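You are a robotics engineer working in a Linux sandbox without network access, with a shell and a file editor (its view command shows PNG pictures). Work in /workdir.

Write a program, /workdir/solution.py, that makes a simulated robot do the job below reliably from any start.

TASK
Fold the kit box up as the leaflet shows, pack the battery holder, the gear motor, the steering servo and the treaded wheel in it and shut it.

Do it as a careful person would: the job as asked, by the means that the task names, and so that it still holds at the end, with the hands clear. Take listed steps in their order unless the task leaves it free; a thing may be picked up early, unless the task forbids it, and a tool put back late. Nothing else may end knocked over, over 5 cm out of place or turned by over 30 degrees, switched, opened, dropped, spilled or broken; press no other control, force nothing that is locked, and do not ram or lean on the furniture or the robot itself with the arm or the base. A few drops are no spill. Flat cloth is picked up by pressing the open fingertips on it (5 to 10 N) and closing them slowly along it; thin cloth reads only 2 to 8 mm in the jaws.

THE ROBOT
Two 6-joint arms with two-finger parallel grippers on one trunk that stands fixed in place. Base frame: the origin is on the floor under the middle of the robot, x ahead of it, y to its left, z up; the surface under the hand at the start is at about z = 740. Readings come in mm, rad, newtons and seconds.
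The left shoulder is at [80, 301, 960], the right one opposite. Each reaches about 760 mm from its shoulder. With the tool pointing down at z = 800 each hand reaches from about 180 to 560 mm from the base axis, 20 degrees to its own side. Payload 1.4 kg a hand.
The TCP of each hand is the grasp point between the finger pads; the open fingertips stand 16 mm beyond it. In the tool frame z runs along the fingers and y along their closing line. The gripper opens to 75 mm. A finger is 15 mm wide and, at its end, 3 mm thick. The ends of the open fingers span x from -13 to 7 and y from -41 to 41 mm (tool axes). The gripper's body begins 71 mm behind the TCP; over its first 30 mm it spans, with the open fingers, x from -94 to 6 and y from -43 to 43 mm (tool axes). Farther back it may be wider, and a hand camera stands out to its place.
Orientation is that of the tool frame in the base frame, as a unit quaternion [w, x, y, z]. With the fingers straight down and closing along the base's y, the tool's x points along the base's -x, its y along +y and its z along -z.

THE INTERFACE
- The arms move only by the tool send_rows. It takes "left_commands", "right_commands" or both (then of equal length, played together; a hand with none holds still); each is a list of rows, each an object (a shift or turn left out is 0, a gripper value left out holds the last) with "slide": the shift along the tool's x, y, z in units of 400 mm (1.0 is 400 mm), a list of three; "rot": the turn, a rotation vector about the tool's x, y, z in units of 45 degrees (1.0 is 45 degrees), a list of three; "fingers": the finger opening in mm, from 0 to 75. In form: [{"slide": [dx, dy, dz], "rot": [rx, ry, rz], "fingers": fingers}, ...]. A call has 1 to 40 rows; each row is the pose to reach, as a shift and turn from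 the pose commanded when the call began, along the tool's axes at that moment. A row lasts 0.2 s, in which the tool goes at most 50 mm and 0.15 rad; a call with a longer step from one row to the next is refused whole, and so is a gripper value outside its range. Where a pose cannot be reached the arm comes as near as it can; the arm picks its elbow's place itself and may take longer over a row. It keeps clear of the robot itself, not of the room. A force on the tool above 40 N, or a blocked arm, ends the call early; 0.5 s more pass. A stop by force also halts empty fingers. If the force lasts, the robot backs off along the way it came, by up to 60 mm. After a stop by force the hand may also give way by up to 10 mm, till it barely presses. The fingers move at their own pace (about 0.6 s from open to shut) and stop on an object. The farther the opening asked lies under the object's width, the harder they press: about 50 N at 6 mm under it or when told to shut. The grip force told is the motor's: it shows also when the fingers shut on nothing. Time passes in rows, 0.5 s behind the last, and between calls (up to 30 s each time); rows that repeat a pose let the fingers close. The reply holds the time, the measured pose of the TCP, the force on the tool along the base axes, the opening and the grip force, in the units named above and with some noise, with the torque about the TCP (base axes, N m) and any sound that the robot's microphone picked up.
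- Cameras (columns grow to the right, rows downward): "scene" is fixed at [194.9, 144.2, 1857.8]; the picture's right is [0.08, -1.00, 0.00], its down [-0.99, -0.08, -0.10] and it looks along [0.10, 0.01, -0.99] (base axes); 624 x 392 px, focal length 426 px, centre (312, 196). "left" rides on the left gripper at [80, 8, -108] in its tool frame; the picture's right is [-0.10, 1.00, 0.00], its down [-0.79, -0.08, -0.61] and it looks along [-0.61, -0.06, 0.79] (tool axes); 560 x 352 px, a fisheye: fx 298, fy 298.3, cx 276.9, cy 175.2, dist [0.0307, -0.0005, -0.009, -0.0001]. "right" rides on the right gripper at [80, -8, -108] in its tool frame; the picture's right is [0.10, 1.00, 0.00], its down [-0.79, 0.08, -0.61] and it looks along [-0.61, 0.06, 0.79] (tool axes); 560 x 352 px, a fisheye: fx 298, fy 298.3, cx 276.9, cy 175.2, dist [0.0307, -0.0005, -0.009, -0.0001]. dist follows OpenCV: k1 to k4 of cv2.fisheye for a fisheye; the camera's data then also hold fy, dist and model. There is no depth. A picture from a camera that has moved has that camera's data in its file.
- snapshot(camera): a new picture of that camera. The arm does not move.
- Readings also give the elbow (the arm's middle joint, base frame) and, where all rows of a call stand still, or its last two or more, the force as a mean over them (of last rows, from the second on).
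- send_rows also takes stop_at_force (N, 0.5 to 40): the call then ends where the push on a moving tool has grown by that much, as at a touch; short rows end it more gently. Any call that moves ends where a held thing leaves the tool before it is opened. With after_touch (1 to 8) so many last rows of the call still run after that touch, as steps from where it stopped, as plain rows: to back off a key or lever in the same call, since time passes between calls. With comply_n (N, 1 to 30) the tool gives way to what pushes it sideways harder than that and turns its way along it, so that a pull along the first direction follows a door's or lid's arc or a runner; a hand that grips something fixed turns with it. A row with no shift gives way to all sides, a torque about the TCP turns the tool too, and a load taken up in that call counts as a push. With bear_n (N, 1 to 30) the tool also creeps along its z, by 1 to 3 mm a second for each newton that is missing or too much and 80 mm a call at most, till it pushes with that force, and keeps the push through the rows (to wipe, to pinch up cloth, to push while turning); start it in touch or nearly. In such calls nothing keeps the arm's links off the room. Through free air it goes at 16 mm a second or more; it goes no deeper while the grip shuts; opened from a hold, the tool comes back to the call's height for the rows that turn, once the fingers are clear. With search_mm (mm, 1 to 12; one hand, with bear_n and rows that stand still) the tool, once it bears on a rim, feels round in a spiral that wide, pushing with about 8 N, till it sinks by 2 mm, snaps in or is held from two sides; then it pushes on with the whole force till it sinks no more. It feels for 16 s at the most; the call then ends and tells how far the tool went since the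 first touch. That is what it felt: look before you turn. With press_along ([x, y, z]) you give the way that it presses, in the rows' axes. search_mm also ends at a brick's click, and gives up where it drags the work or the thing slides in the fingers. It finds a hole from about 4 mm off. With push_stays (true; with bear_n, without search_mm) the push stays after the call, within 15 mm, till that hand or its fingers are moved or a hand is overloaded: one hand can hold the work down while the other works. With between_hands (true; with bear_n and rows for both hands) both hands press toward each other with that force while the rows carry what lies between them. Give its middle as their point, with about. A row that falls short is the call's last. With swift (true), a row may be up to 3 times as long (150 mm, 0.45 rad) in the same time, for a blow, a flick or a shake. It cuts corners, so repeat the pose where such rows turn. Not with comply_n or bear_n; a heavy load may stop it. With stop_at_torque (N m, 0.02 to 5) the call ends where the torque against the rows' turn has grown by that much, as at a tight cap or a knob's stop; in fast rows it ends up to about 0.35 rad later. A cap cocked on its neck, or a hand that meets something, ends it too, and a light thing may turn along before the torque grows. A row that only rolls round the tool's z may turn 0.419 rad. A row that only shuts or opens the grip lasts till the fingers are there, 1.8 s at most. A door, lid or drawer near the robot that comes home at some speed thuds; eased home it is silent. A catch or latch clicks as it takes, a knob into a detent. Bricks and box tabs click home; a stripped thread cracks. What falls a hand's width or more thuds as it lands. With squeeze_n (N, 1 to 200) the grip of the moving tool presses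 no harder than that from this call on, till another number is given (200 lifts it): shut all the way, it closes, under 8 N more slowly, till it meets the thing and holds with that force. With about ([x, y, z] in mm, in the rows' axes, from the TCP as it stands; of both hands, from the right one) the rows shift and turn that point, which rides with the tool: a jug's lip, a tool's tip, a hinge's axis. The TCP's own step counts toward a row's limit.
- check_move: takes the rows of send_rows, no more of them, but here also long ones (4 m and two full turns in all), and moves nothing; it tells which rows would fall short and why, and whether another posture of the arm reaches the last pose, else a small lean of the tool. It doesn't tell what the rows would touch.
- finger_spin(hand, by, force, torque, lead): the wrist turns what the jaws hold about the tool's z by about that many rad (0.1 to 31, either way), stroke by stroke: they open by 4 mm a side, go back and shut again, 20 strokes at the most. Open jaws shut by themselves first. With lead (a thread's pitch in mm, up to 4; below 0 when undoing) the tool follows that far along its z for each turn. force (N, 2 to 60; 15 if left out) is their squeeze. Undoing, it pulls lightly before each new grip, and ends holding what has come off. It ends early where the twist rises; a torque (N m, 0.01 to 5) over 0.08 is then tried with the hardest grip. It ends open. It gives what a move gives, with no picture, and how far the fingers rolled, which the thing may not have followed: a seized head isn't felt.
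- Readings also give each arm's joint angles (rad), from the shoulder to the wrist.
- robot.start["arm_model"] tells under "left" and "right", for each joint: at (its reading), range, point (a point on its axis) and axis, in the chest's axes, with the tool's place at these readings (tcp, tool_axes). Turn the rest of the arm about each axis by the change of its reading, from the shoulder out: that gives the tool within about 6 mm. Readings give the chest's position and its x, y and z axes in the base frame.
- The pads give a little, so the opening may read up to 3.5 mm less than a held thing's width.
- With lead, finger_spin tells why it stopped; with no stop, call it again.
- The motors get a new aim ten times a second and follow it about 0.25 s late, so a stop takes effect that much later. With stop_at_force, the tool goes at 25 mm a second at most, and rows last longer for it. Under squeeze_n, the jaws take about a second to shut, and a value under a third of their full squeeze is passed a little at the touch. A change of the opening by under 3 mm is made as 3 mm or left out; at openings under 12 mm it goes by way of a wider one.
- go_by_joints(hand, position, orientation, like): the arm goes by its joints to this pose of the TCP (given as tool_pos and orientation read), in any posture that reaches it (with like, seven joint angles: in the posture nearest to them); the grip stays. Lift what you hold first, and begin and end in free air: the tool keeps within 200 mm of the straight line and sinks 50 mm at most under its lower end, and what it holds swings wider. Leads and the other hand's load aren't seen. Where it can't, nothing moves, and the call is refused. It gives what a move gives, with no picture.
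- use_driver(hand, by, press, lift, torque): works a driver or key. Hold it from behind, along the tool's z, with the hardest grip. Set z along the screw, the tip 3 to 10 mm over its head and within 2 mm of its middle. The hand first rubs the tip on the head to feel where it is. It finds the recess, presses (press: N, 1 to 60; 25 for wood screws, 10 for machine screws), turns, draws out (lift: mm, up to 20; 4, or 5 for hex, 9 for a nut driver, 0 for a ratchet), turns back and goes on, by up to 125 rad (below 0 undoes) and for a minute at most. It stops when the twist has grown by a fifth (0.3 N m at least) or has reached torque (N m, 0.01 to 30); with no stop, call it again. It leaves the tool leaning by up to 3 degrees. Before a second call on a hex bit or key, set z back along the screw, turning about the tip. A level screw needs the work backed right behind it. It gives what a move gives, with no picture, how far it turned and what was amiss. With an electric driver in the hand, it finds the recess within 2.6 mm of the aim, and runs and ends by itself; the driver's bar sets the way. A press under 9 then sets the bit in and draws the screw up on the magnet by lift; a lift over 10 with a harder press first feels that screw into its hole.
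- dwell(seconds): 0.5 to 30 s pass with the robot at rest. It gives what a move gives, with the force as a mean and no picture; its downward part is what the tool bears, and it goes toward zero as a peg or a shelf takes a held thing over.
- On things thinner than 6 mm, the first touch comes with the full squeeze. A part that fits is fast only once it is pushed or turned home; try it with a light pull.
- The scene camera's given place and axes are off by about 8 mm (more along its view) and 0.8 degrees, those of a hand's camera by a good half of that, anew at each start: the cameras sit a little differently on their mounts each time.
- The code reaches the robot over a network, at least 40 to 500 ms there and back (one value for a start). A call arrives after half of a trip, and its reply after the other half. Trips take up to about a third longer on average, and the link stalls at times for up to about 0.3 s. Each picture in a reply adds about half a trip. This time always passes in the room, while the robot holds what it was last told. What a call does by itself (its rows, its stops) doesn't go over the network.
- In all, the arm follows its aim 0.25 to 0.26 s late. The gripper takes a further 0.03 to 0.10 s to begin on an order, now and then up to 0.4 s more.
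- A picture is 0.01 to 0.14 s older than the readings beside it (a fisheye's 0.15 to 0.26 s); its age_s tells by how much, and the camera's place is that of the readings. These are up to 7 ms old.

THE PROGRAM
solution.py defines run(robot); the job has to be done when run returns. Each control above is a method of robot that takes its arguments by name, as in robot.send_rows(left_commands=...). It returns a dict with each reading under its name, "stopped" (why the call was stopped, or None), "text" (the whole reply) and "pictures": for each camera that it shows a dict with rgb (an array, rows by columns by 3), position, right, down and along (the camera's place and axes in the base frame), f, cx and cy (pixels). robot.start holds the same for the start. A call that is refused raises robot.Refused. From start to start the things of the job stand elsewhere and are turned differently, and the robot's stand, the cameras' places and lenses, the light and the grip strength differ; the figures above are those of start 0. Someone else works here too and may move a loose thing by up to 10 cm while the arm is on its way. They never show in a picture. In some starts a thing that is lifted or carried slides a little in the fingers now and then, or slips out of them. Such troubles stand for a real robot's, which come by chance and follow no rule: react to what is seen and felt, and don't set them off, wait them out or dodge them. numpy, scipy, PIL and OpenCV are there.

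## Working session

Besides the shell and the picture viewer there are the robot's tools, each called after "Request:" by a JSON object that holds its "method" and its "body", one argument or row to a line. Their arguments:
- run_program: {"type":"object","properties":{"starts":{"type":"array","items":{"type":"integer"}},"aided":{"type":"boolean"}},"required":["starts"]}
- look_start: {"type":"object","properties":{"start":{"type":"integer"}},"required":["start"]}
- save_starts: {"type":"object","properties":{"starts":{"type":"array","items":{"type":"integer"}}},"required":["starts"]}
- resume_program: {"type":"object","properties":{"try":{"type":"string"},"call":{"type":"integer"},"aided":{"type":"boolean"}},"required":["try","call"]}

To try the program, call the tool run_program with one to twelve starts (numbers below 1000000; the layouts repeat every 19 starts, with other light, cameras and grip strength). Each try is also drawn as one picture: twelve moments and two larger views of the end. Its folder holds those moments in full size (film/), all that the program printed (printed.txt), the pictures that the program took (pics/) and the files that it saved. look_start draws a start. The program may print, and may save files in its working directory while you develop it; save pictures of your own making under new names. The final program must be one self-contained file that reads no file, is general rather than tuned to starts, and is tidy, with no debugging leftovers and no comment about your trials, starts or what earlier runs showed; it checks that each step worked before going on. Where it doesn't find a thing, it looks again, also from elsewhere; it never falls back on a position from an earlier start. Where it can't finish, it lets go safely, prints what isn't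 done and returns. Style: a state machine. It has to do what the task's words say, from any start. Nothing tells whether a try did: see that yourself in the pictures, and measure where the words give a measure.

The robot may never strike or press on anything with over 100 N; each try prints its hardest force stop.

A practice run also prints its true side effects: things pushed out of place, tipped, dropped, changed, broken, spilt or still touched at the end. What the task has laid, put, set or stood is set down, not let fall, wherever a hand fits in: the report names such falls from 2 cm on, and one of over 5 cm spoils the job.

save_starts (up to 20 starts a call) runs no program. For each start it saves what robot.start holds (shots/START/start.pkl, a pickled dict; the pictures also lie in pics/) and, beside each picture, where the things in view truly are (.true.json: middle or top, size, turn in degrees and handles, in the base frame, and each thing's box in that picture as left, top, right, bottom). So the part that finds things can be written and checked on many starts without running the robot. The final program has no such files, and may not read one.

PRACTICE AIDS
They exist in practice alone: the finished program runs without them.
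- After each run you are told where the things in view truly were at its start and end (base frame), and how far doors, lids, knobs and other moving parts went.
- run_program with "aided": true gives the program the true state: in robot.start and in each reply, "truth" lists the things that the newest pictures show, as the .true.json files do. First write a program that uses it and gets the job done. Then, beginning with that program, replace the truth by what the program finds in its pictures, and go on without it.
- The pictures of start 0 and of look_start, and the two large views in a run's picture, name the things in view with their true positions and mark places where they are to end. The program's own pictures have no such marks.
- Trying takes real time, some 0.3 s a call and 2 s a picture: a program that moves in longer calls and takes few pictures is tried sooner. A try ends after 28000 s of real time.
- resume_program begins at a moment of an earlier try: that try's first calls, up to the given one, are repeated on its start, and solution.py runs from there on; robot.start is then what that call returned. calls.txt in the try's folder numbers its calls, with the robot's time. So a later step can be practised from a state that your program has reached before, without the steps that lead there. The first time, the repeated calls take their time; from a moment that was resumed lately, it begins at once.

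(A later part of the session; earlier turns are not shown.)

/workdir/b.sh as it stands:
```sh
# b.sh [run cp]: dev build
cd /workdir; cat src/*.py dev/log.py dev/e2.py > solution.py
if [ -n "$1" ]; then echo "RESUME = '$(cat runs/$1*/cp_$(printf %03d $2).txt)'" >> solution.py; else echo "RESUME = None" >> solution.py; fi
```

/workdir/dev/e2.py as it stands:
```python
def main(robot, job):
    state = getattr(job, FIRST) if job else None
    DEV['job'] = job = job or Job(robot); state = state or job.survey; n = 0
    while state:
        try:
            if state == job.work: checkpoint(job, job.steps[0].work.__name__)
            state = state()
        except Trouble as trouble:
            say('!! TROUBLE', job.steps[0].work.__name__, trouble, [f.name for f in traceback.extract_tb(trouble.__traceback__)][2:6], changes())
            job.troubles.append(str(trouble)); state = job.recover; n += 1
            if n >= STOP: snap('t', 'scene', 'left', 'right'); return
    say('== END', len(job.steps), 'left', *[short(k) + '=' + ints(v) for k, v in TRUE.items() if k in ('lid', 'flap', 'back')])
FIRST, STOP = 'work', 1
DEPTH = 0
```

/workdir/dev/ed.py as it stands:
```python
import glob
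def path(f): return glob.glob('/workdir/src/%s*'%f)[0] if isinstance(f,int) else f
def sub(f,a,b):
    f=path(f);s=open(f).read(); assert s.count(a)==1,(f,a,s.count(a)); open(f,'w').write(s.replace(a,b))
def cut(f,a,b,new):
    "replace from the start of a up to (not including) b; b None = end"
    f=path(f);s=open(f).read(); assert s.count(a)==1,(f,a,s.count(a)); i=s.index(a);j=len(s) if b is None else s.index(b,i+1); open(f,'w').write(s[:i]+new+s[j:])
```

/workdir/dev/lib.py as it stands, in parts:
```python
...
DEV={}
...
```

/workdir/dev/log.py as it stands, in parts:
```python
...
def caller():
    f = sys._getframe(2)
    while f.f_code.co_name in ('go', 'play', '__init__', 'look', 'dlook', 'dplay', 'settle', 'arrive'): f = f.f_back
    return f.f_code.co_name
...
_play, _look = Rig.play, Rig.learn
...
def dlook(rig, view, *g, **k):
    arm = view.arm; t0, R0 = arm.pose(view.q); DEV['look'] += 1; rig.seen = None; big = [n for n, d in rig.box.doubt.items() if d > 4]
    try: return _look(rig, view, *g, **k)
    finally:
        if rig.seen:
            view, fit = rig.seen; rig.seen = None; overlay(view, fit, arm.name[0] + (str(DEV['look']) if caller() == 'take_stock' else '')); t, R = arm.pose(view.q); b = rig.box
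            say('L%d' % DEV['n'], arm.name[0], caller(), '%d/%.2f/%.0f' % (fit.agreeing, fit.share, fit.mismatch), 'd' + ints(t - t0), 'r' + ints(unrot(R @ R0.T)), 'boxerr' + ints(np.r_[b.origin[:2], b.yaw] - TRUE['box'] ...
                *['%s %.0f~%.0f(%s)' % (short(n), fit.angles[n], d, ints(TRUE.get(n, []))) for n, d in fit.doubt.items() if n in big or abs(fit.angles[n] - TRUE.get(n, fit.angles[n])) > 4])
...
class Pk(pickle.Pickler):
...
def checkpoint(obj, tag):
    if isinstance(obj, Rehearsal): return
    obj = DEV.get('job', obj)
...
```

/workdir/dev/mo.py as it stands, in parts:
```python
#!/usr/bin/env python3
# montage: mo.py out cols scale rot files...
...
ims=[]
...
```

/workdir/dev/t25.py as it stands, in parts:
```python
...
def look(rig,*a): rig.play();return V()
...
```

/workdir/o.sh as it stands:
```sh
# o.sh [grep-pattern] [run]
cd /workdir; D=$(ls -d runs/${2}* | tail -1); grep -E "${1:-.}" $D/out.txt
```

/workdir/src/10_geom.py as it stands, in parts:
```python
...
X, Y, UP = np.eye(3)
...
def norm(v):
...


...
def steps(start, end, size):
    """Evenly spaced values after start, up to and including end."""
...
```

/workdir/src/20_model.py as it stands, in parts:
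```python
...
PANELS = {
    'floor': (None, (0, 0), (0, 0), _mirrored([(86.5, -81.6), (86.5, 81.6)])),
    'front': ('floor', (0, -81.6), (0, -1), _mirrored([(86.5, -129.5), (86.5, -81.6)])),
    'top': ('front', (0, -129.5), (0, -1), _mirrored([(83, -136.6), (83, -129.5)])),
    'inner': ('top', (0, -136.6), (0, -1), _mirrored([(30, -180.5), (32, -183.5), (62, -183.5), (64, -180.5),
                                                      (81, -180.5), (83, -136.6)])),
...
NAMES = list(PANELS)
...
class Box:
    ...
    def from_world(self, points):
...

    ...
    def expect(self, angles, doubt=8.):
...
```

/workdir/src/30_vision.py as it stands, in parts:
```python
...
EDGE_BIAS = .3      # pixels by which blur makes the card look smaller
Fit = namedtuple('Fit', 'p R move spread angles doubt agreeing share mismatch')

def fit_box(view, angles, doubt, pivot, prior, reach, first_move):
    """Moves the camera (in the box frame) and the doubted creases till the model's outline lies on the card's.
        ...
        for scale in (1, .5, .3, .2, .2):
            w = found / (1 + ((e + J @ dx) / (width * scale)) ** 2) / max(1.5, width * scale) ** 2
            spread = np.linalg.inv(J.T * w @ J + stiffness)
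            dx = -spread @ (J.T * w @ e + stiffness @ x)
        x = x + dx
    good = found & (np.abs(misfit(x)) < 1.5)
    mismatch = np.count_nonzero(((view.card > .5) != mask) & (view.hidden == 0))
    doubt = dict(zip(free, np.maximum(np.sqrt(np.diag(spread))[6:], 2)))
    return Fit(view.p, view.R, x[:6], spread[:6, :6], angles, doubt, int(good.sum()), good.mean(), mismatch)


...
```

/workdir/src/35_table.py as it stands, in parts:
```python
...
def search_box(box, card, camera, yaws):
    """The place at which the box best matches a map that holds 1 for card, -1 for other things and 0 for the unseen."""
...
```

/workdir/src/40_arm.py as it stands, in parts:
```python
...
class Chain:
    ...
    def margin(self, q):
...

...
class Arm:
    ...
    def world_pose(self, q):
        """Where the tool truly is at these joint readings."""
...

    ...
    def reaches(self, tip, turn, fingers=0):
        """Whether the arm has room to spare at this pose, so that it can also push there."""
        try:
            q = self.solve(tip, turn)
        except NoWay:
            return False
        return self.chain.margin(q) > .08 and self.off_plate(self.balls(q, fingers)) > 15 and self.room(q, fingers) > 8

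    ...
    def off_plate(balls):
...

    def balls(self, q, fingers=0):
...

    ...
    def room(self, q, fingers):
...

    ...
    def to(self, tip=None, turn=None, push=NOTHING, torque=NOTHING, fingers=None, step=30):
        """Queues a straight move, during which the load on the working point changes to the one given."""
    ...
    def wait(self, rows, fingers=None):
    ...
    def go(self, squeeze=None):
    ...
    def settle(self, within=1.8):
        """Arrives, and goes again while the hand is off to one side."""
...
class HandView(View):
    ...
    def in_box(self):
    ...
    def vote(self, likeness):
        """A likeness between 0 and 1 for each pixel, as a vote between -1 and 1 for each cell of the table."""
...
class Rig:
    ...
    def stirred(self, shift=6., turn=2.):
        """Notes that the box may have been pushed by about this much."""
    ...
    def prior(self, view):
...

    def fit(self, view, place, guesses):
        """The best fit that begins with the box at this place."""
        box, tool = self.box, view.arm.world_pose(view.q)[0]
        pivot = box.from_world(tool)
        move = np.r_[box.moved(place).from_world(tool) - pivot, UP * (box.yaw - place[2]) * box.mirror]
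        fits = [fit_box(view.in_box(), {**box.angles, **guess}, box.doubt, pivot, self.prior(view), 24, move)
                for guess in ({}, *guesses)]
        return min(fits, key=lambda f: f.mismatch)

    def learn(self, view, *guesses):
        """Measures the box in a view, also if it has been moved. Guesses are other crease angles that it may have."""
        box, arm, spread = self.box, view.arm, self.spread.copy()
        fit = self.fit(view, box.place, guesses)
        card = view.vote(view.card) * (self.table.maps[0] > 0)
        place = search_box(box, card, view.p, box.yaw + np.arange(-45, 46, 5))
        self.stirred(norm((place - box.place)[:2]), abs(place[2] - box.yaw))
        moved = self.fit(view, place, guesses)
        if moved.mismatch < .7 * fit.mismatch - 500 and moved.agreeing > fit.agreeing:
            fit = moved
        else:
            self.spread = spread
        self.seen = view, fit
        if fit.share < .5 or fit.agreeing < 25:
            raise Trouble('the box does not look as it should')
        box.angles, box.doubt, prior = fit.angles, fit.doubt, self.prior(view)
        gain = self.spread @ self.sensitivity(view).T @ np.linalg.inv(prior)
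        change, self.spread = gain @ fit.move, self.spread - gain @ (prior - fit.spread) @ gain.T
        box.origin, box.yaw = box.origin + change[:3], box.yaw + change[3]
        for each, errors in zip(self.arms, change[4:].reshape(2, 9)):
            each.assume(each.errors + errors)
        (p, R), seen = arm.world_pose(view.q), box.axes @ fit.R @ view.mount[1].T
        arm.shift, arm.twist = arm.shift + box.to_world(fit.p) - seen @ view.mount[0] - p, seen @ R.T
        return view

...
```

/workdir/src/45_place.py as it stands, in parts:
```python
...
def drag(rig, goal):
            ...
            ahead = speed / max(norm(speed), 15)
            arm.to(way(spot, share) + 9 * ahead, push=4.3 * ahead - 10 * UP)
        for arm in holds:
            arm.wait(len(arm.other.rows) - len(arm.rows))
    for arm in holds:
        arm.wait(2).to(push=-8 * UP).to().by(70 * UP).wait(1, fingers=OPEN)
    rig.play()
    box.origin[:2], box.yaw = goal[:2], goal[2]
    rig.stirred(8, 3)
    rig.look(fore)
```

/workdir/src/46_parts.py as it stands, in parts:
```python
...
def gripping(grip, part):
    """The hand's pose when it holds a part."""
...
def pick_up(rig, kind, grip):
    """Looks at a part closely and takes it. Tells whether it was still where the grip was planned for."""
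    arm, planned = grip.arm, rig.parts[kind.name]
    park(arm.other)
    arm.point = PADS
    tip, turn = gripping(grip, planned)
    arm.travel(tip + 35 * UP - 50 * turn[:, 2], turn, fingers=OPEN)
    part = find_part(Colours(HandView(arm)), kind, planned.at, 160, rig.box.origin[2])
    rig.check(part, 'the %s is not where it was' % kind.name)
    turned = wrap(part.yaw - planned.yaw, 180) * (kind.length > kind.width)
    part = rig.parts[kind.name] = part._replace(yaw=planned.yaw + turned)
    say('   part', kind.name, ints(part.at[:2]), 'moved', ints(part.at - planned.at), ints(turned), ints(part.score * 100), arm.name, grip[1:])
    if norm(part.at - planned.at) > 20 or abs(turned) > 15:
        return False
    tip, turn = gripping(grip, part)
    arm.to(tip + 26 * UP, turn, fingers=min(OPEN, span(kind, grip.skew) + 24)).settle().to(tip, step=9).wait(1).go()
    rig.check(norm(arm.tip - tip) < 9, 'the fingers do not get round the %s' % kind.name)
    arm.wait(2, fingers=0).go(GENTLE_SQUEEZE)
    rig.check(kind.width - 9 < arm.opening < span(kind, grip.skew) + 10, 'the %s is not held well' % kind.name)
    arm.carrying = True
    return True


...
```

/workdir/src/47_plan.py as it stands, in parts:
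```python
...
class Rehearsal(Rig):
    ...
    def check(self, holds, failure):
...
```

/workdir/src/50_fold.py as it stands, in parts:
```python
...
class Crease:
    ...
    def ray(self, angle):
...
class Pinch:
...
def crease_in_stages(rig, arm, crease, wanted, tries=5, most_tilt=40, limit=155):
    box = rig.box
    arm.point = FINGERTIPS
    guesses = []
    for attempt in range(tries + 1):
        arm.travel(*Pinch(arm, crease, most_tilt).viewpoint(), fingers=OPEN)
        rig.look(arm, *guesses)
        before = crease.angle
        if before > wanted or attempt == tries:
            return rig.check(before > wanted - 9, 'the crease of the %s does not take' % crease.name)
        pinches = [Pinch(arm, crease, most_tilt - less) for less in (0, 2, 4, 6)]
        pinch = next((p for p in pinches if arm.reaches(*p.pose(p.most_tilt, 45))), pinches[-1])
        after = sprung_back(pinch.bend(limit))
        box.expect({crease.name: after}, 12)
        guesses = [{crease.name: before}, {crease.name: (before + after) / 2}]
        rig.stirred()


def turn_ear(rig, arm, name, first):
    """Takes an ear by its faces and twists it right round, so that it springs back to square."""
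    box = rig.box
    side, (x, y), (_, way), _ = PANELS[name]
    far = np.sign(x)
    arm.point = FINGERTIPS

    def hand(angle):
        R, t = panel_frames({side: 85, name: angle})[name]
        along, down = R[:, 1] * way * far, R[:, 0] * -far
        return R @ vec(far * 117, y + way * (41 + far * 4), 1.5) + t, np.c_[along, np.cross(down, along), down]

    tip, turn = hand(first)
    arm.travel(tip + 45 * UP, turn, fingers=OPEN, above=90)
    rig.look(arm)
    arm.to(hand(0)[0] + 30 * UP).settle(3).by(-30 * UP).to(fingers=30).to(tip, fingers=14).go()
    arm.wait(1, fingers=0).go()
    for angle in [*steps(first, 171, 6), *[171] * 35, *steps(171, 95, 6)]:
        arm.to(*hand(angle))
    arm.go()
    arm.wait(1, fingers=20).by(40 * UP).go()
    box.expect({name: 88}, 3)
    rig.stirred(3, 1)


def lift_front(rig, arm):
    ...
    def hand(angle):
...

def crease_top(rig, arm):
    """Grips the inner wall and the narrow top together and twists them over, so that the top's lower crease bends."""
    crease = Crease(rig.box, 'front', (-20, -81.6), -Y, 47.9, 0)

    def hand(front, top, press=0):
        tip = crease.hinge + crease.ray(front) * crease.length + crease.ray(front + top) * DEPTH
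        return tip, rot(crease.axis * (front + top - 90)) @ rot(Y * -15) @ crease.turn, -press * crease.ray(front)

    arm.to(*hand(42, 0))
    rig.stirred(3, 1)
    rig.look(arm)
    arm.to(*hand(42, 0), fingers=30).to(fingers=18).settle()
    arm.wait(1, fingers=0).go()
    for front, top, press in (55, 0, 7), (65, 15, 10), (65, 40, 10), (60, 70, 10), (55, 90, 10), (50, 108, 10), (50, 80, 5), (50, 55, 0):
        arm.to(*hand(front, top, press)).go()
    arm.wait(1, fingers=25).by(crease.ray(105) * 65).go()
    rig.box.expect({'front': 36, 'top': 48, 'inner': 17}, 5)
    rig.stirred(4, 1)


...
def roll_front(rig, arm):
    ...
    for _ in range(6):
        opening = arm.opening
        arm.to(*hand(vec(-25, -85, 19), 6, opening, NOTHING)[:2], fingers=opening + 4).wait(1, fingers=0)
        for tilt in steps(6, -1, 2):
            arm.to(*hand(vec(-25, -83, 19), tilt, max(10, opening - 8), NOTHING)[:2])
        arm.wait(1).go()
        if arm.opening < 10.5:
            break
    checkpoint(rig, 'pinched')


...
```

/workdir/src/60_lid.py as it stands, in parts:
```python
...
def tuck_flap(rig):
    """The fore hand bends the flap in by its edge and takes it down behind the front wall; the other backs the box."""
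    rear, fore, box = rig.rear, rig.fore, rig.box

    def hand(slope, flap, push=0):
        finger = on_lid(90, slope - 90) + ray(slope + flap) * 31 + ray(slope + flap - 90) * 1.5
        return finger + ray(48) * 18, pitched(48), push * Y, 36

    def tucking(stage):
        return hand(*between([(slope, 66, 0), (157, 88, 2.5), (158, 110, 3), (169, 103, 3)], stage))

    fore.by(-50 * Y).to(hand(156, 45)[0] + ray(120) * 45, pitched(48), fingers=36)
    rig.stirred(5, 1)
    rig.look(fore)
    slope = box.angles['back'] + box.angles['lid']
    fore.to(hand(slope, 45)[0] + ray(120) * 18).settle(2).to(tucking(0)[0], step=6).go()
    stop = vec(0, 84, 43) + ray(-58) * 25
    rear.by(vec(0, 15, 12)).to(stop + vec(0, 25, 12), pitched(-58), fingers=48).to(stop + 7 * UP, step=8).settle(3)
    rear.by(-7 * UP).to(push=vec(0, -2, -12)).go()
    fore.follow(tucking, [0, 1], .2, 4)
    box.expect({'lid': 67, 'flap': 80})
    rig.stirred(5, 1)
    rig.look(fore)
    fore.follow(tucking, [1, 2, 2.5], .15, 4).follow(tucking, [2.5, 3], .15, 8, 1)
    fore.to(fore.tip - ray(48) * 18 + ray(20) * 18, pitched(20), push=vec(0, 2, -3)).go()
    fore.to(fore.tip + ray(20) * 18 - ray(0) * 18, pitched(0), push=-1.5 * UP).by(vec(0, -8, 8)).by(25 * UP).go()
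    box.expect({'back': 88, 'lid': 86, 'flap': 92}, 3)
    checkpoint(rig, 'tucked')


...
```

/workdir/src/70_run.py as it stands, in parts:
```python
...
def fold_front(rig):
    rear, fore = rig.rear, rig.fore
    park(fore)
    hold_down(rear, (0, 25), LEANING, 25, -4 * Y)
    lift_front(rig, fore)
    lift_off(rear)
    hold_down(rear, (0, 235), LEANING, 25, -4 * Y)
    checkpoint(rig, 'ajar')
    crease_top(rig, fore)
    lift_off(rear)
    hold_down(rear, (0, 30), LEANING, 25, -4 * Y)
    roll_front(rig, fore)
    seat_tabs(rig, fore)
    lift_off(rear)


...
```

```bash
cd /workdir; D=runs/084_start27; python3 dev/mo.py b 2 1 0 $D/look145r.png $D/look185r.png $D/look197r.png $D/look200r.png
```

```text
(no output)
```

View /workdir/view/b.png

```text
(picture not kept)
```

```bash
cd /workdir && sed -n 1,60p src/35_table.py; ls runs/084_start27 runs/084_start27/pics | head -40
```

```text
# ---------------------------------------------------------------- the table and the parts

TABLE_HEIGHT, CELL = 740., 4.
GRID = np.stack(np.meshgrid(np.arange(152, 880, CELL), np.arange(-780, 780, CELL), TABLE_HEIGHT, indexing='ij'), -1)[:, :, 0]


def cells(points):
    """Columns and rows of the grid under points of the base frame."""
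    return (points[..., 1::-1] - GRID[0, 0, 1::-1]) / CELL


def silhouette(rim, shape):
    """The cells that the box's panels cover, given the columns and rows of their rims."""
    mask = np.zeros(shape, 'u1')
    for i in range(len(NAMES)):
        cv2.fillPoly(mask, [(rim[RIM_PANEL == i] * 8).round().astype('i4')], 1, shift=3)
    return mask


def search_box(box, card, camera, yaws):
    """The place at which the box best matches a map that holds 1 for card, -1 for other things and 0 for the unseen."""
    middle, matches = box.to_world(MIDDLE), []
    rim = box.rim
    rim = camera + (rim - camera) * (camera[2] - TABLE_HEIGHT) / np.maximum(camera[2] - rim[:, 2:], 40) - middle
    for yaw in yaws:
        shadow = rim + (box.rim - middle) @ (rot(UP * (yaw - box.yaw)).T - np.eye(3))
        mask = silhouette(shadow[:, 1::-1] / CELL + 90, (181, 181))
        score = cv2.filter2D(card, -1, 2. * mask - cv2.dilate(mask, np.ones((21, 21))), borderType=cv2.BORDER_CONSTANT)
        at = GRID.reshape(-1, 3)[score.argmax()] - rot(UP * yaw) @ MIDDLE
        matches.append((score.max(), *at[:2], yaw))
    return np.array(max(matches)[1:])


class Table:
    """Where the table top is free. What lies between it and the robot is a void, all else an obstacle."""
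    LEAFLET_LEAN = .45

    def __init__(self, free):
        labels = cv2.connectedComponents(cv2.morphologyEx(free.astype('u1'), cv2.MORPH_CLOSE, np.ones((9, 9))))[1]
        free = labels == np.bincount(labels.ravel())[1:].argmax() + 1
        void = np.arange(len(free))[:, None] < max(np.median(free.argmax(0)[free.any(0)]) + 8, 24)
        self.maps = [cv2.distanceTransform(mask.astype('u1'), cv2.DIST_L2, 5).clip(0, 200) * CELL for mask in (free, free | void)]

    def support(self, points):
        """How far the free top reaches round each point."""
        return sample(self.maps[0], cells(points)).ravel()

    def room(self, points):
        """How far each point is from the leaflet, the walls and other things."""
        return sample(self.maps[1], cells(points - X * self.LEAFLET_LEAN * (points[:, 2:] - TABLE_HEIGHT))).ravel()


class Colours:
    """How much each pixel of a view, placed in the base frame, has each colour; the table's own grey is the measure."""

    def __init__(self, view):
        self.view, self.cells = view, view.project(GRID)
        r, g, b = np.log(cv2.GaussianBlur(view.rgb.astype('f4'), (0, 0), .7) + 6).transpose(2, 0, 1)
        tone = np.dstack([g, r - g, g - b])
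        seen = sample(tone, self.cells)[(sample(view.hidden, self.cells) == 0) & (norm(GRID[..., :2] - [420, 0]) < 480)
runs/084_start27:
calls.txt
cp_132.txt
cp_143.txt
cp_167.txt
cp_172.txt
film
film.png
look145r.png
look161r.png
look176r.png
look185r.png
look195l.png
look197r.png
look200r.png
out.txt
pics
printed.txt
solution.py
st_l.png
st_r.png
st_s.png

runs/084_start27/pics:
180_right.json
180_right.png
197_right.json
197_right.png
214_right.json
214_right.png
224_right.json
224_right.png
235_left.json
235_left.png
237_right.json
237_right.png
240_right.json
240_right.png
241_scene.json
241_scene.png
```

```bash
cd /workdir && python3 - <<'E'
import sys; sys.path.insert(0,'dev')
from ed import *
sub(50,"""        tip = crease.hinge + crease.ray(front) * crease.length + crease.ray(front + top) * DEPTH
""","""        tip = crease.hinge + crease.ray(front) * crease.length + crease.ray(front + top)
""")
sub('dev/e2.py',"DEPTH = 0\n","")
sub(70,"    checkpoint(rig, 'ajar')\n","")
sub(50,"    checkpoint(rig, 'pinched')\n","")
sub(60,"    checkpoint(rig, 'tucked')\n","")
sub(50,"""    rig.stirred(3, 1)
    rig.look(arm)
    arm.to(*hand(42, 0), fingers=30)""","""    rig.look(arm)
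    arm.to(*hand(42, 0), fingers=30)""")
sub(50,"""    for front, top, press in (55, 0, 7), (65, 15, 10), (65, 40, 10), (60, 70, 10), (55, 90, 10), (50, 108, 10), (50, 80, 5), (50, 55, 0):
        arm.to(*hand(front, top, press)).go()
""","""    for stage in TOP_TWIST:
        arm.to(*hand(*stage)).go()
""")
sub(50,"def crease_top(rig, arm):","""# The angles of the front wall and the top, and the push along the front wall that keeps the floor on the table.
TOP_TWIST = [(55, 0, 7), (65, 15, 10), (65, 40, 10), (60, 70, 10), (55, 90, 10), (50, 108, 10), (50, 80, 5), (50, 55, 0)]


def crease_top(rig, arm):""")
cut(40,"    def fit(self, view, place, guesses):","        self.seen = view, fit",'''    def fit(self, view, place, reach, guess):
        """The fit that begins with the box at this place and with the crease angles of this guess."""
        box, tool = self.box, view.arm.world_pose(view.q)[0]
        pivot = box.from_world(tool)
        move = np.r_[box.moved(place).from_world(tool) - pivot, UP * (box.yaw - place[2]) * box.mirror]
        return fit_box(view.in_box(), {**box.angles, **guess}, box.doubt, pivot, self.prior(view), reach, move)

    def best_fit(self, view, place, guesses):
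        return min((self.fit(view, place, *how) for how in product((8, 32), ({}, *guesses))), key=lambda fit: fit.cost)

    def learn(self, view, *guesses):
        """Measures the box in a view, also if it has been moved. Guesses are other crease angles that it may have."""
        box, arm, spread = self.box, view.arm, self.spread.copy()
        fit = self.best_fit(view, box.place, guesses)
        card = view.vote(view.card) * (self.table.maps[0] > 0)
        place = search_box(box, card, view.p, box.yaw + np.arange(-45, 46, 5))
        self.stirred(norm((place - box.place)[:2]), abs(place[2] - box.yaw))
        moved = self.best_fit(view, place, guesses)
        if moved.cost < fit.cost - 25 and moved.agreeing > fit.agreeing:
            fit = moved
        else:
            self.spread = spread
''')
sub(30,"agreeing share mismatch')","agreeing share cost')")
sub(30,"good.mean(), mismatch)","good.mean(), mismatch / 40 - good.sum())")
sub('dev/log.py',"fit.mismatch","fit.cost")
sub('dev/log.py',"    try: return _look(rig, view, *g, **k)","""    if 'DRY' not in globals() and caller() != 'take_stock':
        f = io.BytesIO(); rgb = view.rgb; view.rgb = None; [view.__dict__.pop(n, 0) for n in ('card', 'solid')]
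        Pk(f).dump((rig, view, g, cv2.imencode('.png', rgb)[1].tobytes(), dict(TRUE), caller())); view.rgb = rgb; open('L%03d.pkl' % DEV['n'], 'wb').write(zlib.compress(f.getvalue(), 1))
    try: return _look(rig, view, *g, **k)""")
sub(45,"rig.stirred(8, 3)","rig.stirred(12, 3)")
# reach margin + re-plan
sub(40,"        return self.chain.margin(q) > .08 and self.off_plate(self.balls(q, fingers)) > 15 and self.room(q, fingers) > 8",
"""        return (self.chain.margin(q) > .08 and q[2] > .3
                and self.off_plate(self.balls(q, fingers)) > 15 and self.room(q, fingers) > 8)""")
sub(46,"""    if norm(part.at - planned.at) > 20 or abs(turned) > 15:
        return False
    tip, turn = gripping(grip, part)
""","""    tip, turn = gripping(grip, part)
    if norm(part.at - planned.at) > 20 or abs(turned) > 15 or not all(arm.reaches(tip + UP * z, turn) for z in (0, 45)):
        return False
""")
# ears
sub(50,"    arm.to(hand(0)[0] + 30 * UP).settle(3)","    arm.to(hand(np.clip(box.angles[name], -25, 40))[0] + 30 * UP).settle(3)")
sub(50,"""    arm.wait(1, fingers=0).go()
    for angle in [*steps(first""","""    arm.wait(1, fingers=0).go()
    rig.check(1 < arm.opening < 5, 'the fingers have missed the %s' % name)
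    for angle in [*steps(first""")
sub(50,"""        guesses = [{crease.name: before}""","""        if after > 70:
            box.expect({name: -15 for name in NAMES if PANELS[name][0] == crease.name}, 12)
        guesses = [{crease.name: before}""")
E
sed -n 1,200p dev/lib.py | head -40; cat dev/dry.py | head -50; cat dev/t25.py
```

```text
import glob,pickle,time,json,sys
exec(''.join(open(f).read() for f in sorted(glob.glob('/workdir/src/*.py'))).replace('    mismatch = np','    view.dbg = flat[good], target[good], normal[good], is_slot[good]\n    mismatch = np'))
np.set_printoptions(suppress=True,precision=1,linewidth=150)
TP=pickle.load(open('/workdir/dev/trueposes.pkl','rb'))
def q2R(q): return Rotation.from_quat([q[1],q[2],q[3],q[0]]).as_matrix()
DEV={}
def checkpoint(*a): pass
class Upk(pickle.Unpickler):
    def persistent_load(s, i): return None if i == 'robot' else globals()[i]
def ints(v): return ','.join('%.0f' % x for x in np.ravel(v))
say=print
# dry run of solution.py with an ideal robot and no vision: finds reach/clash errors without the simulator
import sys,pickle,os,numpy as np,json
from scipy.spatial.transform import Rotation
os.makedirs('/tmp/dry',exist_ok=True);S=sys.argv[1];st=pickle.load(open(f'/workdir/shots/{int(S)%19}/start.pkl','rb'))
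st['truth']=json.load(open(f'/workdir/shots/{int(S)%19}/pics/000_scene.true.json'))['things']
src=open('/workdir/solution.py').read();os.chdir('/tmp/dry');G={'__name__':'sol'};exec(compile(src,'solution.py','exec'),G)
N=[0,0,0]
def play(rig,**k):
    N[0]+=1;N[1]+=max(len(a.rows) for a in rig.arms)
    for a in rig.arms:
        if a.rows: a.sent=a.rows[-1];a.rows=[];a.q=a.sent.aim;a.opening=max(0,a.sent.fingers)
    return dict(text='click',stopped=None)
def look(rig,arm,*g,**k): N[2]+=1;rig.play()
G['Rig'].play=play;G['Rig'].look=look;G['Rig'].learn=look;G['DRY']=True
class Rb:
    start=st;Refused=ValueError
    def snapshot(s,**k): return st
G['run'](Rb());print(''.join(l for l in open('out.txt') if not l.startswith('=='))[-700:] or 'dry ok','calls,rows,looks',N)
exec(open('/workdir/dev/lib.py').read())
from multiprocessing import Pool
O=[]
def say(*a): pass
def play(rig):
    for a in rig.arms:
        if a.carrying and a.rows: DEV['h']=max(DEV['h'],max(a.pose(r.aim)[0][2] for r in a.rows))
        a.sent,a.rows=a.last,[];a.q,a.opening=a.sent.aim,a.sent.fingers or DEV.get('w',0)
Rig.play=play
class V:
    def in_world(s): return s
def look(rig,*a): rig.play();return V()
Rig.look=look;Colours=lambda v:v
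def HandView(arm): arm.arrive()
def find_part(c,kind,near,within,base):
    p=DEV['rig'].parts[kind.name];DEV['w']=kind.width
    return p if norm(p.at-near)<within else None
_pd=put_down;_dr=drag
def put_down(rig,kind,g,goal):
    DEV['h']=0;O.append('%s %s%d/%d'%(kind.name.split()[1],g.arm.name[0],wrap(g.skew,180),g.tilt));_pd(rig,kind,g,goal);O.append('>%s h%d;'%(ints(rig.box.from_world(goal.at)[:2] if is_packed(rig,goal) else goal.at[:2]),DEV['h']))
def drag(rig,g): O.append('drag');_dr(rig,g)
def one(f):
    rig,T=pickle.load(open(f,'rb'));DEV['rig']=rig;rig.table=Table(rig.table.maps[0]>0);O[:]=[int(f.split('start')[1][:2])%19];t0=time.time()
    try:
        for st in FOR_FRONT,FOR_LID:
            works=[s.work for s in STEPS if s.station==st];bring_to_station(rig,STEPS[4*(st==FOR_LID):]);O.append('|')
            for w in works:
                if w is not shut: w(rig)
        pack(rig);shut(rig)
    except Trouble as e:
        import traceback;O.append('!!%s %s'%(e,[f.name for f in traceback.extract_tb(e.__traceback__)][1:7]));O.append(DEV['whys'][-6:])
    return O+['%.0fs'%(time.time()-t0)]
if __name__=='__main__':
    with Pool(2) as P:
        for o in P.imap(one,[f for f in sorted(glob.glob('/workdir/runs/080*/stock.pkl')) if not sys.argv[1:] or f.split('start')[1][:2] in sys.argv]): print(*o,flush=True)
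```

```bash
cd /workdir && export OMP_NUM_THREADS=1 OPENBLAS_NUM_THREADS=1; sed -i 's/^def say(\*a): pass/def say(*a): pass\n_ck=Rig.check\nRig.check=lambda r,h,f: None if "missed" in f or "tabs" in f or "shut" in f else _ck(r,h,f)/' dev/t25.py; time python3 dev/t25.py 2>&1 | cut -c1-330
```

```text
2 servo l0/0 >512,400 h43; wheel r-60/0 >272,-400 h44; drag | drag | holder r0/12 >34,-34 h82; motor l0/12 >34,43 h116; servo l0/12 >-39,36 h133; wheel r75/12 >-41,-25 h81; 16s
3 holder r0/0 >472,-420 h42; motor l0/0 >512,320 h43; servo l0/0 >332,380 h43; drag | drag | holder r0/12 >34,-34 h77; motor l0/12 >34,43 h135; servo l0/12 >-39,36 h117; wheel r-90/22 >-41,-25 h88; 17s
5 holder r0/0 >372,-400 h42; servo l0/0 >312,440 h45; drag | drag | holder r0/12 >34,38 h117; motor l0/12 >33,-39 h77; servo l0/12 >-39,-31 h78; wheel r45/22 >-41,29 h145; 16s
8 drag | drag | holder r0/22 >34,-34 h84; motor l0/12 >34,43 h144; servo l0/12 >-39,36 h126; wheel r-30/12 >-41,-25 h79; 15s
10 holder r-15/45 >512,-400 h76; wheel r-75/0 >352,-480 h42; drag drag | drag | holder r0/12 >34,-34 h78; motor l0/12 >33,43 h119; servo l0/22 >-39,36 h145; wheel r-75/12 >-41,-25 h77; 15s
12 motor l0/0 >352,380 h42; servo l0/0 >512,400 h42; drag | drag | holder r0/12 >34,-34 h77; motor l0/12 >33,43 h117; servo l0/12 >-39,36 h138; wheel r-15/12 >-41,-25 h79; 16s
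15 holder r0/0 >472,-420 h46; motor l0/0 >352,380 h42; servo l-15/40 >532,280 h42; wheel r-30/40 >552,-360 h44; drag | drag | holder r0/12 >34,-34 h77; motor l0/12 >33,43 h116; servo l0/12 >-39,36 h137; wheel r-30/12 >-41,-25 h83; 15s
17 holder r0/0 >512,-400 h43; motor l0/0 >472,440 h42; servo l30/0 >312,440 h46; wheel r-45/0 >272,-400 h54; drag drag | drag | holder r0/12 >34,-34 h77; motor l0/12 >33,43 h130; servo l0/12 >-39,36 h117; wheel r-75/12 >-41,-25 h80; 17s
18 holder r0/45 >512,-400 h78; motor l0/0 >312,400 h45; servo l-30/32 >432,440 h44; wheel r30/0 >312,-440 h42; drag drag | drag | holder r0/12 >34,-34 h77; motor l0/12 >33,43 h117; servo l0/12 >-39,36 h124; wheel r30/12 >-41,-25 h77; 16s
real	1m18.745s
user	2m22.302s
sys	0m0.115s
```

```bash
cd /workdir && sh b.sh 084_start27 172
```

```text
(no output)
```

Request:
{"method": "resume_program", "body": {
  "try": "084_start27",
  "call": 172,
  "aided": true
}}

```text
start 27: the program ran to its end; ended at 777 s after 136 calls; force stops 0; side effects: none; picture: runs/085_start27/film.png
truly, at the start (base frame, mm): kit box middle [416.0, -180.0, 741.0], turned -10.0 degrees; battery holder middle [605.0, -352.0, 749.0], turned -123.0 degrees; kit box inside top [416.0, -178.0, 743.0], turned -10.0 degrees; gear motor middle [567.0, 303.0, 749.0], turned 147.0 degrees; steering servo middle [572.0, 213.0, 749.0], turned 2.0 degrees; treaded wheel middle [482.0, -431.0, 749.0], turned 70.0 degrees; kit box inner wall middle [389.0, -338.0, 741.0], turned to 0.0 degrees (shut 90.0, open 0.0); kit box wall top middle [394.0, -311.0, 741.0], turned to -0.0 degrees (shut 90.0, open 0.0); kit box left front ear middle [289.0, -268.0, 741.0], turned to -0.0 degrees (shut 90.0, open 0.0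); kit box front wall middle [398.0, -284.0, 741.0], turned to -0.0 degrees (shut 90.0, open 0.0); kit box lid flap middle [466.0, 118.0, 741.0], turned to 0.0 degrees (shut 90.0, open 0.0); kit box right front ear middle [507.0, -304.0, 741.0], turned to -0.0 degrees (shut 90.0, open 0.0); kit box left lid wing middle [351.0, 43.0, 741.0], turned to 0.0 degrees (shut 90.0, open 0.0)
truly, at the end (base frame, mm): kit box middle [394.0, -110.0, 741.0], turned 5.0 degrees; battery holder middle [431.0, -143.0, 752.0], turned -175.0 degrees; kit box inside top [394.0, -108.0, 743.0], turned 5.0 degrees; gear motor middle [567.0, 303.0, 749.0], turned 147.0 degrees; steering servo middle [572.0, 213.0, 749.0], turned 2.0 degrees; treaded wheel middle [482.0, -431.0, 749.0], turned 70.0 degrees; kit box wall top middle [400.0, -188.0, 790.0], turned to 80.8 degrees (shut 90.0, open 0.0); kit box inner wall middle [400.0, -184.0, 767.0], turned to 98.2 degrees (shut 90.0, open 0.0); kit box front wall middle [401.0, -191.0, 766.0], turned to 89.5 degrees (shut 90.0, open 0.0); kit box left side middle [307.0, -117.0, 766.0], turned to 88.7 degrees (shut 90.0, open 0.0); kit box left front ear middle [343.0, -192.0, 766.0], turned to 89.9 degrees (shut 90.0, open 0.0); kit box left back ear middle [327.0, -38.0, 766.0], turned to 93.3 degrees (shut 90.0, open 0.0); kit box right side middle [481.0, -102.0, 766.0], turned to 88.6 degrees (shut 90.0, open 0.0); kit box right back ear middle [447.0, -28.0, 766.0], turned to 92.0 degrees (shut 90.0, open 0.0); kit box back wall middle [385.0, -10.0, 757.0], turned to 39.1 degrees (shut 90.0, open 0.0); kit box left lid wing middle [302.0, 52.0, 836.0], turned to 101.9 degrees (shut 90.0, open 0.0)
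truly, parts that move: kit box inner wall turns from 90 (shut) to 0 (open) degrees: 0 at the start, 0 to 112.5 on the way, 98.2 at the end; kit box wall top turns from 90 (shut) to 0 (open) degrees: -0 at the start, -0 to 105 on the way, 80.8 at the end; kit box left front ear turns from 90 (shut) to 0 (open) degrees: -0 at the start, -0 to 98.9 on the way, 89.9 at the end; kit box front wall turns from 90 (shut) to 0 (open) degrees: -0 at the start, -0 to 90.6 on the way, 89.5 at the end; kit box lid flap turns from 90 (shut) to 0 (open) degrees: 0 at the start, 0 to 122.7 on the way, 46.8 at the end; kit box right front ear turns from 90 (shut) to 0 (open) degrees: -0 at the start, -0 to 102.3 on the way, 89.9 at the end; kit box left lid wing turns from 90 (shut) to 0 (open) degrees: 0 at the start, 0 to 172 on the way, 101.9 at the end; kit box lid turns from 90 (shut) to 0 (open) degrees: 0.1 at the start, -0.5 to 10.2 on the way, 0.2 at the end
```

```bash
cd /workdir && sh o.sh "^[*L=!]|   [!a-z]|Error" | sed 's/ inner 90~2([0-9]*)//; s/ top 90~2([0-9]*)//' | cut -c1-140
```

```text
== CP 172 fold_back_ears
L176 r turn_ear 75/0.78/13 d-2,-4,-0 r-1,0,0 boxerr-2,-2,0
*178 r turn_ear -77,113,33 e-3,2,-2 r1,1,-0 F3,2,-1 o15 be-=5
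*179 r turn_ear -77,113,33 e-1,2,-1 r0,1,0 F0,1,-1 o2/54 be-=18 box=378,-170,744,-3,1
*182 r turn_ear -52,75,35 e-5,1,-2 r0,1,-1 F2,1,1 o2/54 back=-2 be-=93 box=372,-171,742,-4,1 lid=2
L185 r turn_ear 145/0.84/59 d2,4,-2 r-1,0,3 boxerr5,-1,0 be- 88~3(93)
*187 r turn_ear 74,120,33 e3,3,-2 r1,0,-0 F-4,-2,0 o14 back=-0 be+=7 box=374,-171,741,-4,0 lid=-0
*188 r turn_ear 74,120,33 e-1,2,-3 r0,0,-0 F0,-1,1 o3/54 be+=22 box=379,-172,744,-3,2
*191 r turn_ear 45,74,36 e6,2,-3 r0,-1,0 F1,0,1 o2/54 back=-2 be+=92 box=385,-174,742,-2,0
L195 l drag 108/0.99/-82 d1,5,0 r0,0,-2 boxerr-6,-1,-0 be- 88~3(93) be+ 88~3(92)
L197 r drag 227/0.92/-135 d-6,1,0 r0,0,-1 boxerr-2,-2,0 be- 88~3(93) be+ 88~3(92)
*199 l drag -37,347,73 e-2,2,-2 r0,1,0 F-1,0,1 o75 box=394,-109,741,4,0
L200 r drag 215/0.88/-95 d1,19,-1 r-1,0,1 boxerr-1,0,1 be- 88~3(93) be+ 88~3(92)
== CP 200 fold_wings
*201 r park -161,-198,230 e0,2,-0 r0,0,0 F-1,0,-1 o75 back=-0
L203 l crease_in_stages 140/0.98/-105 d-2,0,1 r0,0,0 boxerr0,0,1 be- 88~3(93) be+ 88~3(92)
*206 l bend 20,289,1 e0,-3,0 r0,0,0 F0,-3,-26 o69/12 box=394,-107,742,4,0
*207 l bend 20,274,20 e0,-1,-2 r1,-1,-0 F-3,-2,-28 o48/8 box=395,-111,742,4,0 flap=63
*208 l bend 20,283,23 e1,6,3 r2,0,-1 F-1,2,-20 o74 flap=32
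L211 l crease_in_stages 161/1.00/-124 d2,3,1 r0,0,0 boxerr-2,-1,-0 be- 88~3(93) be+ 88~3(92) flap 34~2(32)
*214 l bend 20,283,4 e0,-9,-1 r-2,0,0 F0,-2,-25 o59/2 flap=51
*215 l bend 20,263,13 e0,-10,-3 r-2,0,1 F0,-3,-29 o29 flap=123
*216 l bend 20,279,21 e2,-2,2 r0,-1,-1 F-2,2,-20 o74 flap=62
L219 l crease_in_stages 174/0.99/-134 d-1,0,1 r0,0,0 boxerr-2,-2,-1 be- 88~3(93) be+ 88~3(92) flap 63~2(62)
L221 l crease_in_stages 113/0.93/-40 d-1,1,-0 r0,0,-0 boxerr-1,-2,-1 be- 88~3(93) be+ 88~3(92)
*225 l bend 74,220,20 e-13,1,-9 r0,3,-0 F-3,2,-27 o46 w+=11
L229 l crease_in_stages 120/0.96/-67 d-3,-2,-0 r0,0,-0 boxerr1,-1,-0 be- 88~3(93) be+ 88~3(92) w+ 8~2(11)
*233 l bend 73,220,20 e-5,0,-5 r0,0,-0 F-6,2,-23 o48/9 w+=80
*234 l bend 83,220,23 e3,0,2 r1,-1,0 F1,1,-22 o73 w+=39
L237 l crease_in_stages 111/0.92/-57 d2,-1,0 r0,0,-0 boxerr0,-1,0 be- 88~3(93) be+ 88~3(92) w+ 39~2(39)
*240 l bend 82,220,6 e-7,0,-2 r0,1,-0 F-3,2,-26 o67/1 w+=45
*242 l bend 53,220,3 e-7,3,0 r2,1,-0 F0,1,-26 o15/17 w+=172
*243 l bend 78,220,21 e-13,1,-0 r1,2,-0 F4,2,-27 o74 w+=102
*244 l bend 78,220,64 e-2,2,-2 r0,0,0 F2,-2,-0 o75 box=397,-110,742,4,0
L246 l crease_in_stages 63/0.89/23 d-1,2,1 r0,0,1 boxerr-3,-3,0 be- 88~3(93) be+ 88~3(92) w+ 103~2(102)
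L248 l crease_in_stages 122/0.92/-87 d2,1,-0 r0,0,-0 boxerr-3,-4,1 be- 88~3(93) be+ 88~3(92)
*251 l bend -89,220,1 e3,1,0 r1,0,0 F2,0,-24 o68/12 box=395,-110,742,5,0
*252 l bend -74,220,20 e6,2,-5 r0,-2,-1 F6,0,-28 o49 w-=11
L256 l crease_in_stages 142/0.97/-107 d1,-1,-1 r1,0,-0 boxerr-1,-2,-0 be- 88~3(93) be+ 88~3(92) w- 6~3(11)
*260 l bend -73,220,20 e7,2,-5 r0,-1,-1 F5,-1,-28 o46 w-=93
*261 l bend -83,220,22 e1,0,0 r-1,0,0 F0,0,-21 o74 w-=45
L264 l crease_in_stages 147/1.00/-115 d0,0,0 r0,0,0 boxerr0,-3,-0 be- 88~3(93) be+ 88~3(92) w- 43~2(45)
*267 l bend -81,220,7 e5,-1,-0 r0,-2,-0 F2,1,-27 o68 w-=50
*269 l bend -52,220,3 e5,0,3 r0,-1,-0 F2,1,-26 o14/5 w-=172
*270 l bend -77,220,21 e5,-2,1 r-1,-1,0 F-1,1,-21 o74 w-=102
L273 l crease_in_stages 105/0.95/-8 d0,0,1 r0,0,-0 boxerr1,-3,0 be- 88~3(93) be+ 88~3(92) w- 102~2(102)
== CP 273 fold_back
L275 l lift_lid 179/1.00/-150 d1,-1,2 r0,0,-0 boxerr0,-2,0 be- 88~3(93) be+ 88~3(92)
*278 l lift_lid 0,286,14 e-2,-1,1 r-1,0,-0 F2,0,-2 o2/54 flap=74
*279 l follow 0,266,92 e-2,3,-4 r0,1,-0 F-2,1,4 o2/54 flap=67 lid=10
*280 l follow 0,205,173 e0,0,2 r-1,0,0 F0,0,5 o2/54 flap=24
*281 l follow 0,154,202 e1,0,1 r-1,0,0 F5,-3,4 o2/54 back=61 flap=9
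*282 l follow 0,277,63 e-1,0,3 r0,0,0 F-1,1,-0 o2/54 flap=76 lid=-0
*283 l lift_lid 0,277,108 e-1,2,-1 r0,0,0 F0,0,1 o40 flap=47
*285 l follow 0,127,83 e1,-1,6 r-1,0,0 F1,-1,-2 o0/40 back=59 lid=7
*287 l follow 0,82,52 e0,-1,-1 r0,0,0 F1,-4,-3 o0/41 back=90 lid=1
*288 l raise_back 0,290,45 e0,0,-2 r0,0,0 F1,1,-2 o0/41 back=39
== CP 289 pack
L292 r look_inside 210/0.99/-164 d0,-2,-1 r0,0,0 boxerr0,-1,0 top 89~2(81) be- 87~3(93) be+ 88~3(92) flap 46~3(47) back 39~3(39) lid -1~4(1)
   part battery holder 611,-352 moved 11,2,-0 -0 102 right (0, 22)
*298 r put_down 34,-34,73 e-3,-2,-3 r0,1,-0 F-1,0,1 o32/26 holder=430,-144,808,-175,2
*300 r put_down 34,-34,73 e-1,0,-2 r0,0,0 F-1,0,1 o32/25 holder=432,-143,809,-175,1
*301 r put_down 34,-34,15 e-3,-1,0 r-1,0,-0 F2,1,-0 o32/26 holder=430,-143,753,-175,1
L305 r look_inside 218/0.99/-123 d0,-3,-0 r0,0,0 boxerr0,-1,0 top 89~2(81) be- 87~3(93) be+ 88~3(92)
!! TROUBLE pack the battery holder is not to be seen ['pack', 'pack_part', 'check'] 
    t 
```

```bash
cd /workdir; D=runs/085_start27; python3 dev/mo.py b 2 1 0 $D/look305r.png $D/st_r.png; sed -n 60,160p src/35_table.py
```

```text
        seen = sample(tone, self.cells)[(sample(view.hidden, self.cells) == 0) & (norm(GRID[..., :2] - [420, 0]) < 480)
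                                        & (abs(GRID[..., 0] - 430) < 200)]
        grey = seen[(seen[:, 0] > 3.9) & (abs(seen[:, 1] + .15) < .2) & (abs(seen[:, 2]) < .25)]
        tone -= np.median(np.vstack([grey, [[4.8, -.1, 0]] * 30]), 0)
        light, red, yellow = tone.transpose(2, 0, 1)
        tint = cv2.GaussianBlur(tone[..., 1:], (0, 0), 1.5)
        self.maps = {
            'table': ramp(norm(tint), .09, .05) * ramp(light, -1, -.8) * ramp(light, .5, .35),
            'card': ramp(red, .15, .25) * ramp(red - yellow, .3, .15) * ramp(yellow, .2, .3) * ramp(yellow, .95, .75),
            'black': ramp(light, -.45, -.95) * ramp(abs(yellow), .6, .35),
            'yellow': ramp(yellow - red / 2, .35, .75),
            'blue': ramp(yellow, -.2, -.6),
            'red': ramp(red - yellow, .25, .6)}

    def from_above(self, colour):
        return sample(self.maps[colour] * (1 - self.view.hidden), self.cells)


def block(x0, x1, y0, y1, z0=0., z1=18.5):
    return np.array(list(product((x0, x1), (y0, y1), (z0, z1))), float)


def drum(radius, z0=0., z1=18.):
    return np.array([(radius * cosd(a), radius * sind(a), z) for a in range(0, 360, 24) for z in (z0, z1)])


# Each kind has the colour to search for, and marks: colours that fill bodies, and how far they have to stand out.
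Kind = namedtuple('Kind', 'name length width colour marks')
KINDS = [
    Kind('battery holder', 64, 32, 'black', [(['black', 'red'], [block(-32, 32, -16, 16)], .5),
                                            (['red'], [block(-25, -17, -4, 4, 18)], .08)]),
    Kind('gear motor', 65, 22, 'yellow', [(['yellow'], [block(-4.5, 32.5, -11, 11)], .5),
                                         (['black'], [block(-32.5, -27, -10, 10, 1, 17)], .05)]),
    Kind('steering servo', 54, 37, 'blue', [(['blue'], [block(-20, 20, -17.5, 17.5), block(-27, 27, 9, 11.5)], .45)]),
    Kind('treaded wheel', 50, 50, 'yellow', [(['black', 'yellow'], [drum(25)], .5), (['yellow'], [drum(17, 17)], .25)]),
]
Sighting = namedtuple('Sighting', 'at yaw score')


def contrasts(colours, kind, pose, base):
    """How far each mark stands out from its surroundings, if the part lies at this pose (x, y, yaw)."""
    view, R, at = colours.view, rot(UP * pose[2]), vec(*pose[:2], base)
    corners = view.project(block(-45, 45, -45, 45) + at)
    low = np.maximum(corners.min(0).astype(int), 0)
    window = tuple(slice(a, max(a + 1, b)) for a, b in zip(low[::-1], corners.max(0).astype(int)[::-1]))
    shown, found = 1. - view.hidden[window], []

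    def cover(bodies):
        mask = np.zeros(shown.shape, 'u1')
        for body in bodies if shown.size else ():
            hull = cv2.convexHull(((view.project(body @ R.T + at) - low) * 16).astype('i4'))
            cv2.fillConvexPoly(mask, hull, 255, cv2.LINE_AA, 4)
        return mask / 255

    for names, bodies, _ in kind.marks:
        colour = np.minimum(sum(colours.maps[name][window] for name in names), 1)
        inside = cover(bodies)
        rim = cover([b + (b - b.mean(0)) / np.ptp(b, axis=0) * [10, 10, 0] for b in bodies]) - inside
        if (inside * shown).sum() < .7 * inside.sum() + 1:
            return np.zeros(len(kind.marks))
        found.append(np.subtract(*[(colour * mask * shown).sum() / ((mask * shown).sum() + 1e-6) for mask in (inside, rim)]))
    return np.array(found)


def fit_part(colours, kind, seed, base):
    weights = [1, .25][:len(kind.marks)]

    def score(pose):
        return contrasts(colours, kind, pose, base) @ weights

    def climb(pose, sizes):
        best = score(pose)
        for size in sizes:
            for move in np.vstack([np.eye(3), -np.eye(3)]) * [size, size, 2.5 * size]:
                while (value := score(pose + move)) > best:
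                    pose, best = pose + move, value
        return pose

    middle = kind.marks[0][1][0].mean(0)
    starts = [climb(vec(*(seed - rot(UP * yaw) @ middle)[:2], yaw), [4]) for yaw in range(0, 360, 30)]
    pose = max((climb(pose, [3, 1.5, .7, .4]) for pose in sorted(starts, key=score)[-3:]), key=score)
    if all(contrasts(colours, kind, pose, base) > [least for _, _, least in kind.marks]):
        return Sighting(vec(*pose[:2], base), pose[2], score(pose))


def find_part(colours, kind, near=None, within=np.inf, base=TABLE_HEIGHT):
    """The best sighting of a part in a view, or None."""
    mask = cv2.morphologyEx((colours.from_above(kind.colour) > .4).astype('u1'), cv2.MORPH_CLOSE, np.ones((3, 3)))
    _, _, stats, centres = cv2.connectedComponentsWithStats(mask)
    sightings = []
    for area, (column, row) in zip(stats[1:, cv2.CC_STAT_AREA] * CELL ** 2, centres[1:]):
        seed = GRID[round(row), round(column)]
        seed = seed + (colours.view.p - seed) * (base + 12 - seed[2]) / (colours.view.p[2] - seed[2])
        if 400 < area < 6000 and (near is None or norm((seed - near)[:2]) < within):
            sightings.append(fit_part(colours, kind, seed, base))
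    return max(filter(None, sightings), key=lambda s: s.score, default=None)
```

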